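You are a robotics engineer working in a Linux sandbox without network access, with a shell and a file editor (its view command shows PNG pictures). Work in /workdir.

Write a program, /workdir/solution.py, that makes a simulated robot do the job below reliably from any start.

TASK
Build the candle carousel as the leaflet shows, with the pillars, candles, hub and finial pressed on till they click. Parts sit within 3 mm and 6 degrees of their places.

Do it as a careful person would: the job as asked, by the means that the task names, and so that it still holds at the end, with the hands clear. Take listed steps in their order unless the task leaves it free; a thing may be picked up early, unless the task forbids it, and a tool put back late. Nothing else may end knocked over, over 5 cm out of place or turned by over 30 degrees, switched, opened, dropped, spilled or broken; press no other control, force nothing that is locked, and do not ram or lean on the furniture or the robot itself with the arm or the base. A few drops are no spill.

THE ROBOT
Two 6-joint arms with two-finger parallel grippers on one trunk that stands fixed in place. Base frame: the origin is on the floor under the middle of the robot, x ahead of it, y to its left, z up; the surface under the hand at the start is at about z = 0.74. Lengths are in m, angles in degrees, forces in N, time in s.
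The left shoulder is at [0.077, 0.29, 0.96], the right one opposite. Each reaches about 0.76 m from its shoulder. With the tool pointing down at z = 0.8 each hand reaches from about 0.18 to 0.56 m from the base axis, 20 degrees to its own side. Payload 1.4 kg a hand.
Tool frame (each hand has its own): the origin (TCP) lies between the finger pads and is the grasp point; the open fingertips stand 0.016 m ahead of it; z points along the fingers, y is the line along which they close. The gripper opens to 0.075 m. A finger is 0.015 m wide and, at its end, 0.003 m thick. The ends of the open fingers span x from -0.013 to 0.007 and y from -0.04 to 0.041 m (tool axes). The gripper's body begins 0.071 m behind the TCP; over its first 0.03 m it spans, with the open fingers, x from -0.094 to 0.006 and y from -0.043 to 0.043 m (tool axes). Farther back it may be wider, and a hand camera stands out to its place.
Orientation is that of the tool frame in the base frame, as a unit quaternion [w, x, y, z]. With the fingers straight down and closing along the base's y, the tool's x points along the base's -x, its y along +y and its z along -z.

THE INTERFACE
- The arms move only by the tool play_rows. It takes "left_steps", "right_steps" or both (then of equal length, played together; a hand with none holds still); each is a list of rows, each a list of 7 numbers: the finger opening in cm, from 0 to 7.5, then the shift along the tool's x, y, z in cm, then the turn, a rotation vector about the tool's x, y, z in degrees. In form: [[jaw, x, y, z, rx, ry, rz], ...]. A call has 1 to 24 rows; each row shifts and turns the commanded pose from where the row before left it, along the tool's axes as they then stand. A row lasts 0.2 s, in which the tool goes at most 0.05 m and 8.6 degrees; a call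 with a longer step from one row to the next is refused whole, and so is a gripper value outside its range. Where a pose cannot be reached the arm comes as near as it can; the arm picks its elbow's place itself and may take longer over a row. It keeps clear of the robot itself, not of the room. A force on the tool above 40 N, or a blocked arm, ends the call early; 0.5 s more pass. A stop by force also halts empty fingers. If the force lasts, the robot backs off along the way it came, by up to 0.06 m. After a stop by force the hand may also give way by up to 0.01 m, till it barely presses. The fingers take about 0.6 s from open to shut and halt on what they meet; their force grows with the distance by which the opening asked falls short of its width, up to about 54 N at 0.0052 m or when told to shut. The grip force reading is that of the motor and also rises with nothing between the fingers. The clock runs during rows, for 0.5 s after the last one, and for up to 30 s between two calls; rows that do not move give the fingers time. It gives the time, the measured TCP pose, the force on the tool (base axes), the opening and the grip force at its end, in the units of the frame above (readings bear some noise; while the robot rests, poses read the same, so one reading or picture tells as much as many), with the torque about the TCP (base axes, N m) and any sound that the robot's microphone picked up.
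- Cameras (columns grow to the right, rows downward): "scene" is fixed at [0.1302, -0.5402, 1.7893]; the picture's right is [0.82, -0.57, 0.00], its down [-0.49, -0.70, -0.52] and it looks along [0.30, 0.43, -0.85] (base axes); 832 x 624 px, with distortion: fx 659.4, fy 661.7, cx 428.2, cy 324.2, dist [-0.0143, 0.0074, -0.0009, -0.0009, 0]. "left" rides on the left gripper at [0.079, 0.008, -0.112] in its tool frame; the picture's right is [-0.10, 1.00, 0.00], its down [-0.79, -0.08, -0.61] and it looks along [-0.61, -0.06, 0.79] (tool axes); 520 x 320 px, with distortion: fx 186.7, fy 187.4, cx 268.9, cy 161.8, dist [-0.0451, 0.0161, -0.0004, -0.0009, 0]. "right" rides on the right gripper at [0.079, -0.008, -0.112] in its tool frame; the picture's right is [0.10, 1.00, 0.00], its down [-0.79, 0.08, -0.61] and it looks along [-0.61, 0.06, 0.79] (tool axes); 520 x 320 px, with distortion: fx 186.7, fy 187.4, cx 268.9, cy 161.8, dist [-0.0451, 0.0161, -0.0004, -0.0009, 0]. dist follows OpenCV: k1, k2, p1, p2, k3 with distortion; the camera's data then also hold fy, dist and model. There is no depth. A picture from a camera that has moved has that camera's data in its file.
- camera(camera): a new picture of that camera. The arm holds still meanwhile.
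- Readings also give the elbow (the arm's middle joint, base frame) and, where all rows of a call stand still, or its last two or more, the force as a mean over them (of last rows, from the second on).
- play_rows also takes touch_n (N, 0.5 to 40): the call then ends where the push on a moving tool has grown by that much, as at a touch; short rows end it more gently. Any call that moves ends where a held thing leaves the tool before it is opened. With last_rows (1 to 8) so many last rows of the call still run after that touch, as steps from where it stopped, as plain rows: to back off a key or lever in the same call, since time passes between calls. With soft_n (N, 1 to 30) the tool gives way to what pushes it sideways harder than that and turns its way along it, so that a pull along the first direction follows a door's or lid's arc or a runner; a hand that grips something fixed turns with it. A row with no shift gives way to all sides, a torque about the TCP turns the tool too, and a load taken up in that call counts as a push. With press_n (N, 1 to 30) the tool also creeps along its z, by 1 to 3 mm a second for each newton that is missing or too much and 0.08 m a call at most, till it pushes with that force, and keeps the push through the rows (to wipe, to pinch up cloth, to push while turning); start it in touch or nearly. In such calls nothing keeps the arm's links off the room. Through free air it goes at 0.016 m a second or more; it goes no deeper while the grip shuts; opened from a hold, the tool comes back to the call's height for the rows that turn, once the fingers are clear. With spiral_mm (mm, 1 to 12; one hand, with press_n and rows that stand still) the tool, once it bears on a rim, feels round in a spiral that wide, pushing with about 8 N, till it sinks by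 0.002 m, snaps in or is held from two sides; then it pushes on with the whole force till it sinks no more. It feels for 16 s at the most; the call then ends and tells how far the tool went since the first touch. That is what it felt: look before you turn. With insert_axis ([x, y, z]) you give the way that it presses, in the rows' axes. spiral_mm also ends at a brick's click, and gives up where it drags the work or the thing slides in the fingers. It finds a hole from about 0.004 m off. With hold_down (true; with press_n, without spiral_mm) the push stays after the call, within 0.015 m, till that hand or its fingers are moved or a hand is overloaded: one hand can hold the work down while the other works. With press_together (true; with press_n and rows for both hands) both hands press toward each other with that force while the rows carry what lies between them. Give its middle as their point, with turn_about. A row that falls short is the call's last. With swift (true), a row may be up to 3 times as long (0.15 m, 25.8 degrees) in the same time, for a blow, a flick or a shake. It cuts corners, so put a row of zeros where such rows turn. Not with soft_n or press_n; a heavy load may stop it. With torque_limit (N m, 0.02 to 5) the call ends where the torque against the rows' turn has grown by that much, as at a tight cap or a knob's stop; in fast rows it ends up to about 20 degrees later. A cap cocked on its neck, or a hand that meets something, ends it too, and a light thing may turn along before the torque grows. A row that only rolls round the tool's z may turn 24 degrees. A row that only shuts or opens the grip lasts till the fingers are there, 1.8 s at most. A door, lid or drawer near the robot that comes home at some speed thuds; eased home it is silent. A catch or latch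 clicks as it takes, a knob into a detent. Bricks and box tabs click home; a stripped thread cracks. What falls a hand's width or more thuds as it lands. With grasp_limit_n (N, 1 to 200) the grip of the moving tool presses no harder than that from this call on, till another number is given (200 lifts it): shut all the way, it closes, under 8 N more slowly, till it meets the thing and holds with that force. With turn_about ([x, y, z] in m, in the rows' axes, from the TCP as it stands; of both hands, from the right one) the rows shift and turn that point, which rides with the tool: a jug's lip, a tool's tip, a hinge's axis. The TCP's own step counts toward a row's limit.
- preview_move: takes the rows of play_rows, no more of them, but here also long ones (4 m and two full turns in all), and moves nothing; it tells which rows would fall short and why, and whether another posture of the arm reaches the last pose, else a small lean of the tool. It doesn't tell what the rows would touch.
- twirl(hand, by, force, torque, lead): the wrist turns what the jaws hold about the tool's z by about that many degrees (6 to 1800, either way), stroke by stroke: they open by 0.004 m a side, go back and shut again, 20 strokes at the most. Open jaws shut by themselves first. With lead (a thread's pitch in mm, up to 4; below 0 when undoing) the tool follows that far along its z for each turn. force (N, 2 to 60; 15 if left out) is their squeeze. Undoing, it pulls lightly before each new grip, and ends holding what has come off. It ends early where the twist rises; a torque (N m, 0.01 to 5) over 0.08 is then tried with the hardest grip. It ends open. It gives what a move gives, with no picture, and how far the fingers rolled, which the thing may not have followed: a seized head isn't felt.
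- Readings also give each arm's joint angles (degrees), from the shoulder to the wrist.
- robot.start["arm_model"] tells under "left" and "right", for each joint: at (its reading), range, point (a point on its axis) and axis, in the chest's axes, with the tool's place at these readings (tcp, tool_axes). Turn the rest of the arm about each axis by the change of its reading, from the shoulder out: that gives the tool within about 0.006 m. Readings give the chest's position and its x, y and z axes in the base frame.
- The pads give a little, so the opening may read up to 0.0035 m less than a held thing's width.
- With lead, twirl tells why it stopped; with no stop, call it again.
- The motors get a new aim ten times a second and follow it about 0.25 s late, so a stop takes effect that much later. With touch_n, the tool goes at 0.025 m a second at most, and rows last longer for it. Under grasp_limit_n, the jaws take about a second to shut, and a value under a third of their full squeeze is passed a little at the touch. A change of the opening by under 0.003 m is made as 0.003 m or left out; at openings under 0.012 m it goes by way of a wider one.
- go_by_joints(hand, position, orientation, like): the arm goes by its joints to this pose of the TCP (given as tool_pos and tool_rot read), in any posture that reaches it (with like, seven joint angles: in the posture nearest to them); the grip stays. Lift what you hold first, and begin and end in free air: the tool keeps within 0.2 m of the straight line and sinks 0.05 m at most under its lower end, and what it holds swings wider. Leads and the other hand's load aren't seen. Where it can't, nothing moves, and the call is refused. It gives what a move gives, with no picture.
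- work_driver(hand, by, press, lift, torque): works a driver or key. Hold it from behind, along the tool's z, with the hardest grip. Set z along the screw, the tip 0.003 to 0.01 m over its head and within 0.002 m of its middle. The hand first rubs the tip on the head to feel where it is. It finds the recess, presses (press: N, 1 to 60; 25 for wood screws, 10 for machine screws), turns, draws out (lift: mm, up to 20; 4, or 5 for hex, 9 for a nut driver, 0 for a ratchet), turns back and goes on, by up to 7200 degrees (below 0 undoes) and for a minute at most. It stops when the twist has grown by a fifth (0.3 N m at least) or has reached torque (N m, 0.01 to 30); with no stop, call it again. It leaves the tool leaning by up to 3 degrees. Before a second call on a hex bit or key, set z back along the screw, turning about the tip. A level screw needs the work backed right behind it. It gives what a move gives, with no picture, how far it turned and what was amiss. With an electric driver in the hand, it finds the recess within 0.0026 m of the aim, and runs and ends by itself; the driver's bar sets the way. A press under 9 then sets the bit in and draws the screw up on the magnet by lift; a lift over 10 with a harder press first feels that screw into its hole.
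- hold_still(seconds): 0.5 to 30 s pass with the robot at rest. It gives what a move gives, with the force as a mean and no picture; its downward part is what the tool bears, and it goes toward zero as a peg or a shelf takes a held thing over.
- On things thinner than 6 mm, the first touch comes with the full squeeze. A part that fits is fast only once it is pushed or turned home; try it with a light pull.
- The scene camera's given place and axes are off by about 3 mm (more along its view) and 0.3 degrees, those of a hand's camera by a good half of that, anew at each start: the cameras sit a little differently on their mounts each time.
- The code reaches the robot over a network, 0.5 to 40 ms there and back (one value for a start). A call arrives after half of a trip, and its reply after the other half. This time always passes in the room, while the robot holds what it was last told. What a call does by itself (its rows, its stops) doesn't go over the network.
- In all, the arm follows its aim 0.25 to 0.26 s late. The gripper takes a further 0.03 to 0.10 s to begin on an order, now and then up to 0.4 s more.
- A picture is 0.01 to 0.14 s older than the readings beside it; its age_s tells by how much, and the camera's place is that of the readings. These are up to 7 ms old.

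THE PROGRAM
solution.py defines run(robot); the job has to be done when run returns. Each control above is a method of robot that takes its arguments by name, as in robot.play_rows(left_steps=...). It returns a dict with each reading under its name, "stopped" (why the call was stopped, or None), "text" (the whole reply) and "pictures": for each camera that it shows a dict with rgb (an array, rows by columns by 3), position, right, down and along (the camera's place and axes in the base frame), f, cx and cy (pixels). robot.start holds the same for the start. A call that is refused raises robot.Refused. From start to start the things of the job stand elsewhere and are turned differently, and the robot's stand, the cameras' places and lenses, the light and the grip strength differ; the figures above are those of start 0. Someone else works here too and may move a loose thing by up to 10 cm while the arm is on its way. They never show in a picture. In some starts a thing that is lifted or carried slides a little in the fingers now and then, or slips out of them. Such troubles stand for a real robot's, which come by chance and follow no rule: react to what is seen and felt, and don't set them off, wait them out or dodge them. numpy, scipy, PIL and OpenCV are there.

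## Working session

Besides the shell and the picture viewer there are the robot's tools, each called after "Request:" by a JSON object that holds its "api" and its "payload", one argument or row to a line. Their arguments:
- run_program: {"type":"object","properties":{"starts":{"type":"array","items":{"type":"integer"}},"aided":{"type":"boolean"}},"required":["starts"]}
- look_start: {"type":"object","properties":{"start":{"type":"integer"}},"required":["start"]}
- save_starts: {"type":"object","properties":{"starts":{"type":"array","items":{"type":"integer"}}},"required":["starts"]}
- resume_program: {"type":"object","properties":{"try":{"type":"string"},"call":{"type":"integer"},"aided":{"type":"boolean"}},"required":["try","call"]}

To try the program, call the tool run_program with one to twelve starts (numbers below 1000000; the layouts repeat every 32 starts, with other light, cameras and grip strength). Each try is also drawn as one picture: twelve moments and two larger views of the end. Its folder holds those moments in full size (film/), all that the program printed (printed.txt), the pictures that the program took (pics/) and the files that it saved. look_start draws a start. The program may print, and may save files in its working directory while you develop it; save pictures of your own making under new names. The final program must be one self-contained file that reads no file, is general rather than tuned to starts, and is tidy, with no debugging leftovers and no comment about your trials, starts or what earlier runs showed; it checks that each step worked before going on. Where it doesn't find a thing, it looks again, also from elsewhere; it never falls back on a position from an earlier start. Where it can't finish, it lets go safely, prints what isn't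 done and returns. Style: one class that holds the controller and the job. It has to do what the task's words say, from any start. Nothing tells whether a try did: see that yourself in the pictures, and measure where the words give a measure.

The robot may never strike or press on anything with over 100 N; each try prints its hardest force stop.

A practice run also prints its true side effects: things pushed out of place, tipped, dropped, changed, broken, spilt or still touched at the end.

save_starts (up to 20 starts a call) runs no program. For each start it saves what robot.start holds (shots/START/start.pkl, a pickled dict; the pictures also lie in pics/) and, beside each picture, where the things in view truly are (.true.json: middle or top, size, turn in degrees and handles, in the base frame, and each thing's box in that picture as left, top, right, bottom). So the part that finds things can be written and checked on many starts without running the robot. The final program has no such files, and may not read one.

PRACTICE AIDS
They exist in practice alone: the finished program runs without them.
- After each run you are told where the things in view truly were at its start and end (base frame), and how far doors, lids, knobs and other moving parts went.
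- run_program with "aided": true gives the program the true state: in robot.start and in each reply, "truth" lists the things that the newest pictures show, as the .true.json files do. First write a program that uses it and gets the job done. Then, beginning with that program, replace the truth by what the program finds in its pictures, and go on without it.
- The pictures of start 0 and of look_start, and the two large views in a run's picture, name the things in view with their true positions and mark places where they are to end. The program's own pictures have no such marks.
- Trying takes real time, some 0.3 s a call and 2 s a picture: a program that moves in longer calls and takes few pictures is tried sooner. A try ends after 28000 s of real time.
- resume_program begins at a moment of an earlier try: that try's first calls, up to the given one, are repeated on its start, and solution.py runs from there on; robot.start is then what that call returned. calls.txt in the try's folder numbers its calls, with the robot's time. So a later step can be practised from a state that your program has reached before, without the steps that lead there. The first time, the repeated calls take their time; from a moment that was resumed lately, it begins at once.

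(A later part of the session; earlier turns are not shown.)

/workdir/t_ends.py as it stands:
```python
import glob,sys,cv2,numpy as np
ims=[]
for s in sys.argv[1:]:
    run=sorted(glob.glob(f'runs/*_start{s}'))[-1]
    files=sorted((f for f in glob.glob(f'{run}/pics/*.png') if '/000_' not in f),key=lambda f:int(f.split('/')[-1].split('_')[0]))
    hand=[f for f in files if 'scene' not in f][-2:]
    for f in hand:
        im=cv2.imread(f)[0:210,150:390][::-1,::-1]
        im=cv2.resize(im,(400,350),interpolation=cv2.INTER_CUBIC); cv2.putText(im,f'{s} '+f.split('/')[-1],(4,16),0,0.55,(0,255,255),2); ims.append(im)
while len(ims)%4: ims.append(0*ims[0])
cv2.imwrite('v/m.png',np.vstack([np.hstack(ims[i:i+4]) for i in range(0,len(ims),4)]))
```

Request:
{"api": "run_program", "payload": {
  "starts": [130,131,132,133,134,135]
}}

```text
start 130: the program ran to its end; ended at 1222 s after 998 calls; force stops 0; side effects: none; picture: runs/090_start130/film.png
truly, at the start (base frame, m): carousel base middle [0.484, 0.085, 0.756], turned -93.0 degrees; turntable middle [0.371, -0.399, 0.83], turned 169.0 degrees; fir tree middle [0.481, -0.083, 0.771], turned -109.0 degrees; fir tree middle [0.296, -0.286, 0.771], turned 3.0 degrees; fir tree middle [0.267, -0.195, 0.771], turned 130.0 degrees; three-armed yoke middle [0.623, -0.345, 0.752], turned -58.0 degrees; vane middle [0.365, 0.555, 0.747], turned -17.0 degrees; vane middle [0.371, 0.385, 0.767], turned -3.0 degrees; vane middle [0.367, 0.31, 0.767], turned -3.0 degrees; vane middle [0.585, 0.546, 0.747], turned 64.0 degrees; vane middle [0.602, 0.296, 0.747], turned -146.0 degrees; vane middle [0.59, 0.387, 0.747], turned -134.0 degrees; pillar middle [0.423, -0.078, 0.825], turned -90.0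 degrees; candle middle [0.368, -0.078, 0.783], turned -90.0 degrees; pillar middle [0.423, -0.13, 0.825], turned -90.0 degrees; candle middle [0.368, -0.13, 0.783], turned -90.0 degrees
truly, at the end (base frame, m): carousel base middle [0.484, 0.084, 0.756], turned -92.0 degrees; turntable middle [0.484, 0.085, 0.844], turned -9.0 degrees; fir tree middle [0.516, 0.096, 0.801], turned -18.0 degrees; fir tree middle [0.479, 0.051, 0.801], turned 139.0 degrees; fir tree middle [0.458, 0.106, 0.802], turned -166.0 degrees; three-armed yoke middle [0.503, 0.083, 0.901], turned -92.0 degrees; vane middle [0.553, 0.104, 0.962], turned 16.0 degrees; vane middle [0.416, 0.065, 0.962], turned -164.0 degrees; vane middle [0.535, 0.035, 0.962], turned -44.0 degrees; vane middle [0.502, 0.153, 0.962], turned 76.0 degrees; vane middle [0.434, 0.134, 0.962], turned 136.0 degrees; vane middle [0.467, 0.016, 0.962], turned -104.0 degrees; pillar middle [0.557, 0.081, 0.823], turned -123.0 degrees; candle middle [0.387, 0.089, 0.797], turned -73.0 degrees; pillar middle [0.445, 0.023, 0.823], turned -35.0 degrees; candle middle [0.53, -0.003, 0.797], turned -63.0 degrees
All parts are built in.

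start 131: the program ran to its end; ended at 1589 s after 1116 calls; force stops 0; side effects: none; picture: runs/090_start131/film.png
truly, at the start (base frame, m): carousel base middle [0.561, 0.004, 0.756], turned -88.0 degrees; turntable middle [0.413, -0.47, 0.83], turned 81.0 degrees; fir tree middle [0.56, -0.161, 0.771], turned 166.0 degrees; fir tree middle [0.619, -0.203, 0.771], turned -131.0 degrees; fir tree middle [0.311, -0.231, 0.771], turned -164.0 degrees; three-armed yoke middle [0.668, -0.379, 0.752], turned -84.0 degrees; vane middle [0.446, 0.421, 0.751], turned 84.0 degrees; vane middle [0.345, 0.231, 0.747], turned 107.0 degrees; vane middle [0.44, 0.215, 0.767], turned 0.0 degrees; vane middle [0.59, 0.365, 0.767], turned 0.0 degrees; vane middle [0.715, 0.229, 0.747], turned 59.0 degrees; vane middle [0.718, 0.464, 0.747], turned 130.0 degrees; pillar middle [0.468, -0.183, 0.825], turned -100.0 degrees; candle middle [0.414, -0.174, 0.783], turned -100.0 degrees; pillar middle [0.46, -0.235, 0.825], turned -100.0 degrees; candle middle [0.406, -0.225, 0.783], turned -100.0 degrees
truly, at the end (base frame, m): carousel base middle [0.56, 0.003, 0.756], turned -89.0 degrees; turntable middle [0.56, 0.003, 0.844], turned 33.0 degrees; fir tree middle [0.526, 0.001, 0.802], turned 54.0 degrees; fir tree middle [0.578, -0.025, 0.801], turned 56.0 degrees; fir tree middle [0.575, 0.034, 0.801], turned 155.0 degrees; three-armed yoke middle [0.579, 0.003, 0.901], turned -89.0 degrees; vane middle [0.503, -0.039, 0.962], turned -144.0 degrees; vane middle [0.625, -0.025, 0.961], turned -24.0 degrees; vane middle [0.617, 0.045, 0.962], turned 36.0 degrees; vane middle [0.552, 0.073, 0.962], turned 96.0 degrees; vane middle [0.495, 0.031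, 0.962], turned 156.0 degrees; vane middle [0.568, -0.067, 0.962], turned -84.0 degrees; pillar middle [0.633, 0.005, 0.823], turned -48.0 degrees; candle middle [0.607, 0.089, 0.797], turned -97.0 degrees; pillar middle [0.522, 0.065, 0.823], turned -17.0 degrees; candle middle [0.611, -0.08, 0.797], turned -33.0 degrees
All parts are built in.

start 132: the program ran to its end; ended at 1854 s after 1349 calls; force stops 0; side effects: none; picture: runs/090_start132/film.png
truly, at the start (base frame, m): carousel base middle [0.505, 0.009, 0.756], turned -95.0 degrees; turntable middle [0.433, -0.53, 0.83], turned -122.0 degrees; fir tree middle [0.638, -0.242, 0.771], turned 84.0 degrees; fir tree middle [0.355, -0.104, 0.752], turned 1.0 degrees; fir tree middle [0.319, -0.215, 0.771], turned 107.0 degrees; three-armed yoke middle [0.651, -0.385, 0.752], turned -78.0 degrees; vane middle [0.342, 0.392, 0.755], turned -64.0 degrees; vane middle [0.44, 0.29, 0.767], turned 0.0 degrees; vane middle [0.44, 0.215, 0.767], turned 0.0 degrees; vane middle [0.431, 0.429, 0.751], turned 80.0 degrees; vane middle [0.755, 0.37, 0.747], turned 43.0 degrees; vane middle [0.681, 0.059, 0.747], turned -83.0 degrees; pillar middle [0.473, -0.178, 0.825], turned -90.0 degrees; candle middle [0.418, -0.178, 0.783], turned -90.0 degrees; pillar middle [0.473, -0.23, 0.825], turned -90.0 degrees; candle middle [0.418, -0.23, 0.783], turned -90.0 degrees
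truly, at the end (base frame, m): carousel base middle [0.506, 0.009, 0.756], turned -95.0 degrees; turntable middle [0.506, 0.009, 0.844], turned -20.0 degrees; fir tree middle [0.494, -0.023, 0.801], turned 110.0 degrees; fir tree middle [0.539, 0.015, 0.801], turned 79.0 degrees; fir tree middle [0.484, 0.035, 0.802], turned 122.0 degrees; three-armed yoke middle [0.499, 0.026, 0.901], turned 25.0 degrees; vane middle [0.5, -0.062, 0.962], turned -95.0 degrees; vane middle [0.448, 0.05, 0.962], turned 145.0 degrees; vane middle [0.513, 0.079, 0.962], turned 85.0 degrees; vane middle [0.564, -0.032, 0.961], turned -35.0 degrees; vane middle [0.571, 0.038, 0.962], turned 25.0 degrees; vane middle [0.442, -0.021, 0.962], turned -155.0 degrees; pillar middle [0.476, 0.076, 0.823], turned -100.0 degrees; candle middle [0.563, 0.089, 0.797], turned -100.0 degrees; pillar middle [0.578, 0.003, 0.823], turned -15.0 degrees; candle middle [0.408, 0.019, 0.797], turned -70.0 degrees
Setback: the tree lies otherwise than expected
Setback: the vane lies otherwise than expected
Setback: something is in the way of the vane
Setback: the vane would not go in
All parts are built in.

start 133: the program ran to its end; ended at 1490 s after 1149 calls; force stops 0; side effects: none; picture: runs/090_start133/film.png
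truly, at the start (base frame, m): carousel base middle [0.455, -0.012, 0.756], turned -86.0 degrees; turntable middle [0.364, -0.455, 0.83], turned -136.0 degrees; fir tree middle [0.227, 0.08, 0.771], turned 156.0 degrees; fir tree middle [0.432, -0.332, 0.771], turned 83.0 degrees; fir tree middle [0.448, -0.412, 0.771], turned -9.0 degrees; three-armed yoke middle [0.575, -0.266, 0.752], turned 85.0 degrees; vane middle [0.35, 0.402, 0.751], turned 79.0 degrees; vane middle [0.248, 0.428, 0.754], turned -80.0 degrees; vane middle [0.34, 0.215, 0.767], turned 0.0 degrees; vane middle [0.593, 0.361, 0.747], turned -86.0 degrees; vane middle [0.49, 0.29, 0.767], turned 0.0 degrees; vane middle [0.54, 0.178, 0.747], turned 7.0 degrees; pillar middle [0.352, -0.186, 0.825], turned -91.0 degrees; candle middle [0.297, -0.185, 0.783], turned -91.0 degrees; pillar middle [0.351, -0.238, 0.825], turned -91.0 degrees; candle middle [0.296, -0.237, 0.783], turned -91.0 degrees
truly, at the end (base frame, m): carousel base middle [0.455, -0.012, 0.756], turned -86.0 degrees; turntable middle [0.455, -0.012, 0.844], turned -61.0 degrees; fir tree middle [0.425, -0.029, 0.802], turned -15.0 degrees; fir tree middle [0.456, 0.022, 0.801], turned 159.0 degrees; fir tree middle [0.484, -0.03, 0.801], turned 44.0 degrees; three-armed yoke middle [0.447, -0.028, 0.901], turned 154.0 degrees; vane middle [0.509, 0.033, 0.961], turned 40.0 degrees; vane middle [0.389, 0.012, 0.962], turned 160.0 degrees; vane middle [0.467, -0.082, 0.962], turned -80.0 degrees; vane middle [0.443, 0.058, 0.961], turned 100.0 degrees; vane middle [0.521, -0.037, 0.962], turned -20.0 degrees; vane middle [0.4, -0.057, 0.962], turned -140.0 degrees; pillar middle [0.414, 0.048, 0.823], turned -78.0 degrees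; candle middle [0.498, 0.075, 0.797], turned -77.0 degrees; pillar middle [0.422, -0.078, 0.823], turned -87.0 degrees; candle middle [0.357, -0.019, 0.797], turned 109.0 degrees
Setback: the jaws missed the vane
Setback: the candle would not go in
Setback: the jaws missed the vane
Setback: the vane lies otherwise than expected
Setback: the vane lies otherwise than expected
All parts are built in.

start 134: the program ran to its end; ended at 1200 s after 864 calls; force stops 0; side effects: none; picture: runs/090_start134/film.png
truly, at the start (base frame, m): carousel base middle [0.409, 0.116, 0.756], turned -88.0 degrees; turntable middle [0.249, -0.38, 0.83], turned -160.0 degrees; fir tree middle [0.424, -0.086, 0.771], turned 173.0 degrees; fir tree middle [0.52, -0.143, 0.771], turned -56.0 degrees; fir tree middle [0.212, -0.134, 0.771], turned -46.0 degrees; three-armed yoke middle [0.515, -0.316, 0.752], turned 64.0 degrees; vane middle [0.34, 0.465, 0.767], turned 0.0 degrees; vane middle [0.222, 0.13, 0.747], turned -95.0 degrees; vane middle [0.363, 0.384, 0.755], turned 38.0 degrees; vane middle [0.49, 0.465, 0.767], turned 0.0 degrees; vane middle [0.402, 0.579, 0.747], turned 156.0 degrees; vane middle [0.566, 0.284, 0.747], turned -8.0 degrees; pillar middle [0.373, -0.078, 0.825], turned -90.0 degrees; candle middle [0.318, -0.078, 0.783], turned -90.0 degrees; pillar middle [0.373, -0.13, 0.825], turned -90.0 degrees; candle middle [0.318, -0.13, 0.783], turned -90.0 degrees
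truly, at the end (base frame, m): carousel base middle [0.41, 0.116, 0.756], turned -88.0 degrees; turntable middle [0.409, 0.116, 0.844], turned -19.0 degrees; fir tree middle [0.387, 0.142, 0.802], turned 179.0 degrees; fir tree middle [0.398, 0.084, 0.802], turned -31.0 degrees; fir tree middle [0.443, 0.122, 0.801], turned -20.0 degrees; three-armed yoke middle [0.401, 0.1, 0.901], turned 152.0 degrees; vane middle [0.352, 0.075, 0.962], turned -144.0 degrees; vane middle [0.402, 0.187, 0.962], turned 96.0 degrees; vane middle [0.467, 0.158, 0.961], turned 36.0 degrees; vane middle [0.474, 0.088, 0.962], turned -24.0 degrees; vane middle [0.345, 0.145, 0.962], turned 156.0 degrees; vane middle [0.417, 0.046, 0.962], turned -84.0 degrees; pillar middle [0.371, 0.178, 0.823], turned -88.0 degrees; candle middle [0.462, 0.033, 0.797], turned -62.0 degrees; pillar middle [0.376, 0.051, 0.823], turned -88.0 degrees; candle middle [0.312, 0.112, 0.797], turned -97.0 degrees
Setback: something keeps the jaws from the vane
Setback: no clear way for the left arm
Setback: no clear way for the left arm
Setback: no clear way for the left arm
All parts are built in.

start 135: the program ran to its end; ended at 1195 s after 863 calls; force stops 0; side effects: none; picture: runs/090_start135/film.png
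truly, at the start (base frame, m): carousel base middle [0.492, 0.049, 0.756], turned -88.0 degrees; turntable middle [0.387, -0.48, 0.83], turned -69.0 degrees; fir tree middle [0.26, -0.092, 0.771], turned -124.0 degrees; fir tree middle [0.302, -0.183, 0.771], turned 175.0 degrees; fir tree middle [0.277, -0.342, 0.771], turned 134.0 degrees; three-armed yoke middle [0.609, -0.287, 0.752], turned 87.0 degrees; vane middle [0.351, 0.507, 0.747], turned -76.0 degrees; vane middle [0.295, 0.265, 0.754], turned -58.0 degrees; vane middle [0.297, 0.443, 0.747], turned 102.0 degrees; vane middle [0.56, 0.501, 0.747], turned 81.0 degrees; vane middle [0.54, 0.34, 0.767], turned 0.0 degrees; vane middle [0.631, 0.238, 0.747], turned 26.0 degrees; pillar middle [0.447, -0.128, 0.825], turned -84.0 degrees; candle middle [0.392, -0.133, 0.783], turned -84.0 degrees; pillar middle [0.452, -0.18, 0.825], turned -84.0 degrees; candle middle [0.397, -0.185, 0.783], turned -84.0 degrees
truly, at the end (base frame, m): carousel base middle [0.492, 0.049, 0.756], turned -88.0 degrees; turntable middle [0.492, 0.049, 0.844], turned 130.0 degrees; fir tree middle [0.497, 0.015, 0.801], turned 57.0 degrees; fir tree middle [0.459, 0.061, 0.802], turned -109.0 degrees; fir tree middle [0.518, 0.071, 0.801], turned -67.0 degrees; three-armed yoke middle [0.483, 0.032, 0.901], turned 152.0 degrees; vane middle [0.434, 0.008, 0.962], turned -145.0 degrees; vane middle [0.498, -0.022, 0.962], turned -85.0 degrees; vane middle [0.485, 0.119, 0.962], turned 95.0 degrees; vane middle [0.427, 0.079, 0.962], turned 155.0 degrees; vane middle [0.549, 0.09, 0.962], turned 35.0 degrees; vane middle [0.556, 0.019, 0.962], turned -25.0 degrees; pillar middle [0.565, 0.052, 0.823], turned -111.0 degrees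; candle middle [0.537, 0.136, 0.797], turned -102.0 degrees; pillar middle [0.458, -0.016, 0.823], turned -32.0 degrees; candle middle [0.394, 0.045, 0.797], turned -72.0 degrees
All parts are built in.
```

```bash
cd /workdir && python3 t_ends.py 130 131 132 133 134 135 && cmp final.py solution.py && cmp solution.py runs/090_start135/solution.py && echo same
```

```text
same
```

View /workdir/v/m.png

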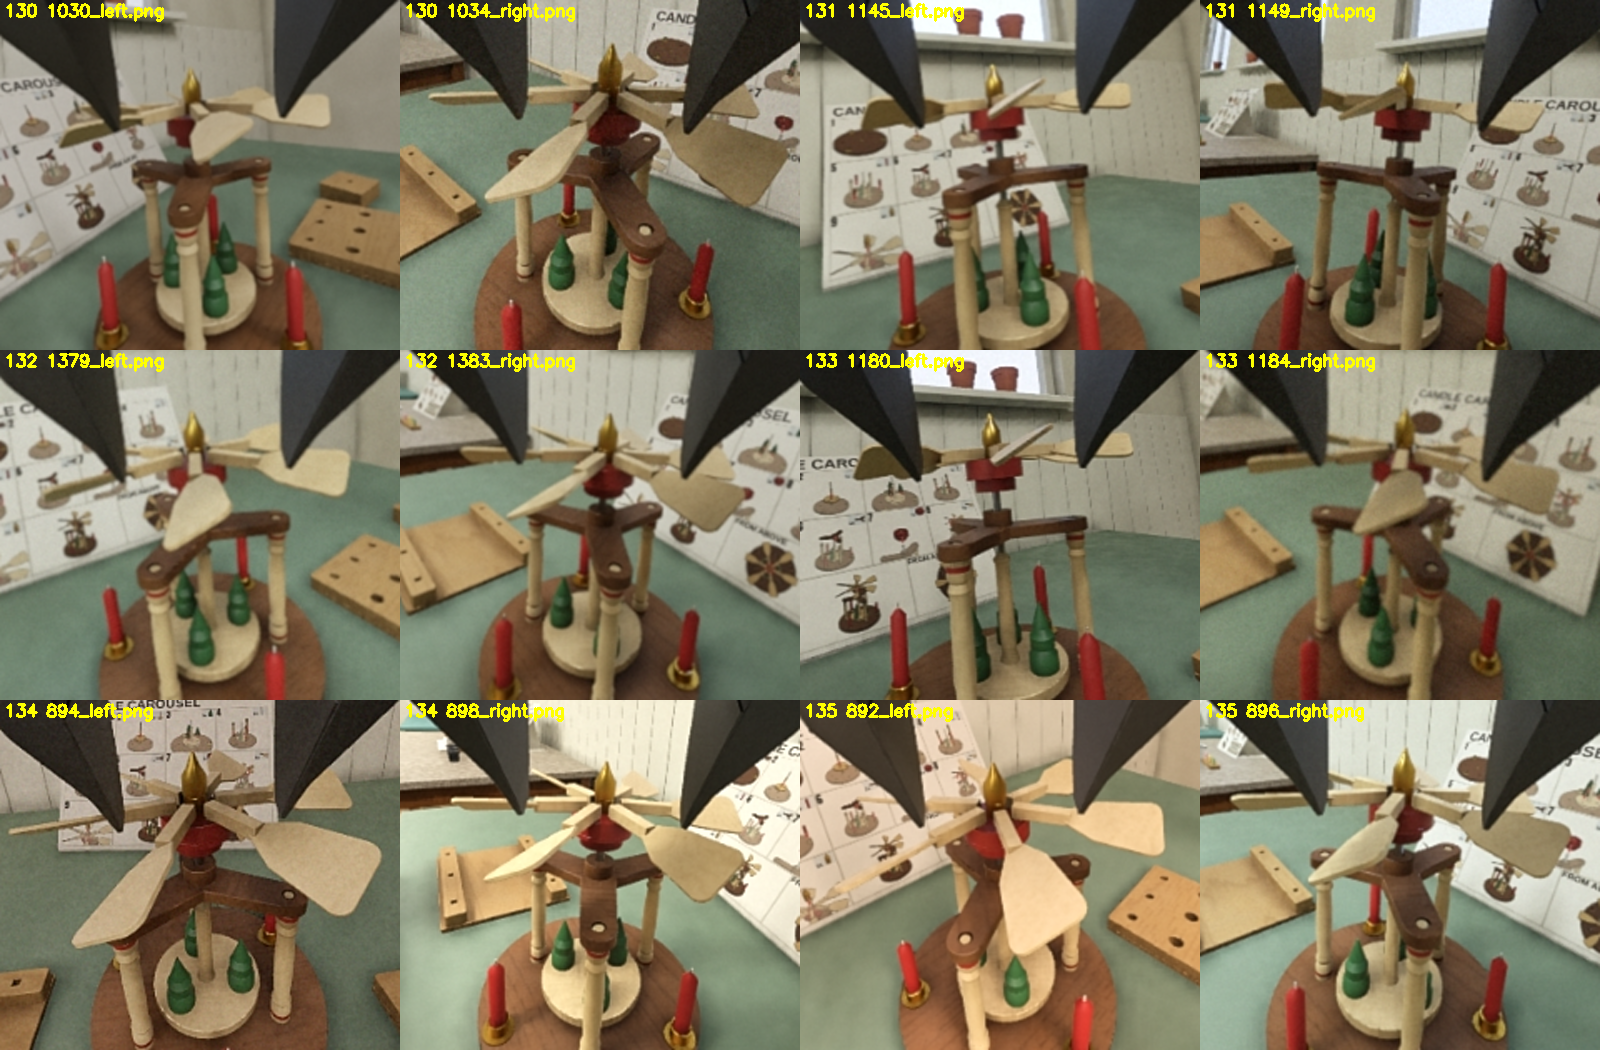

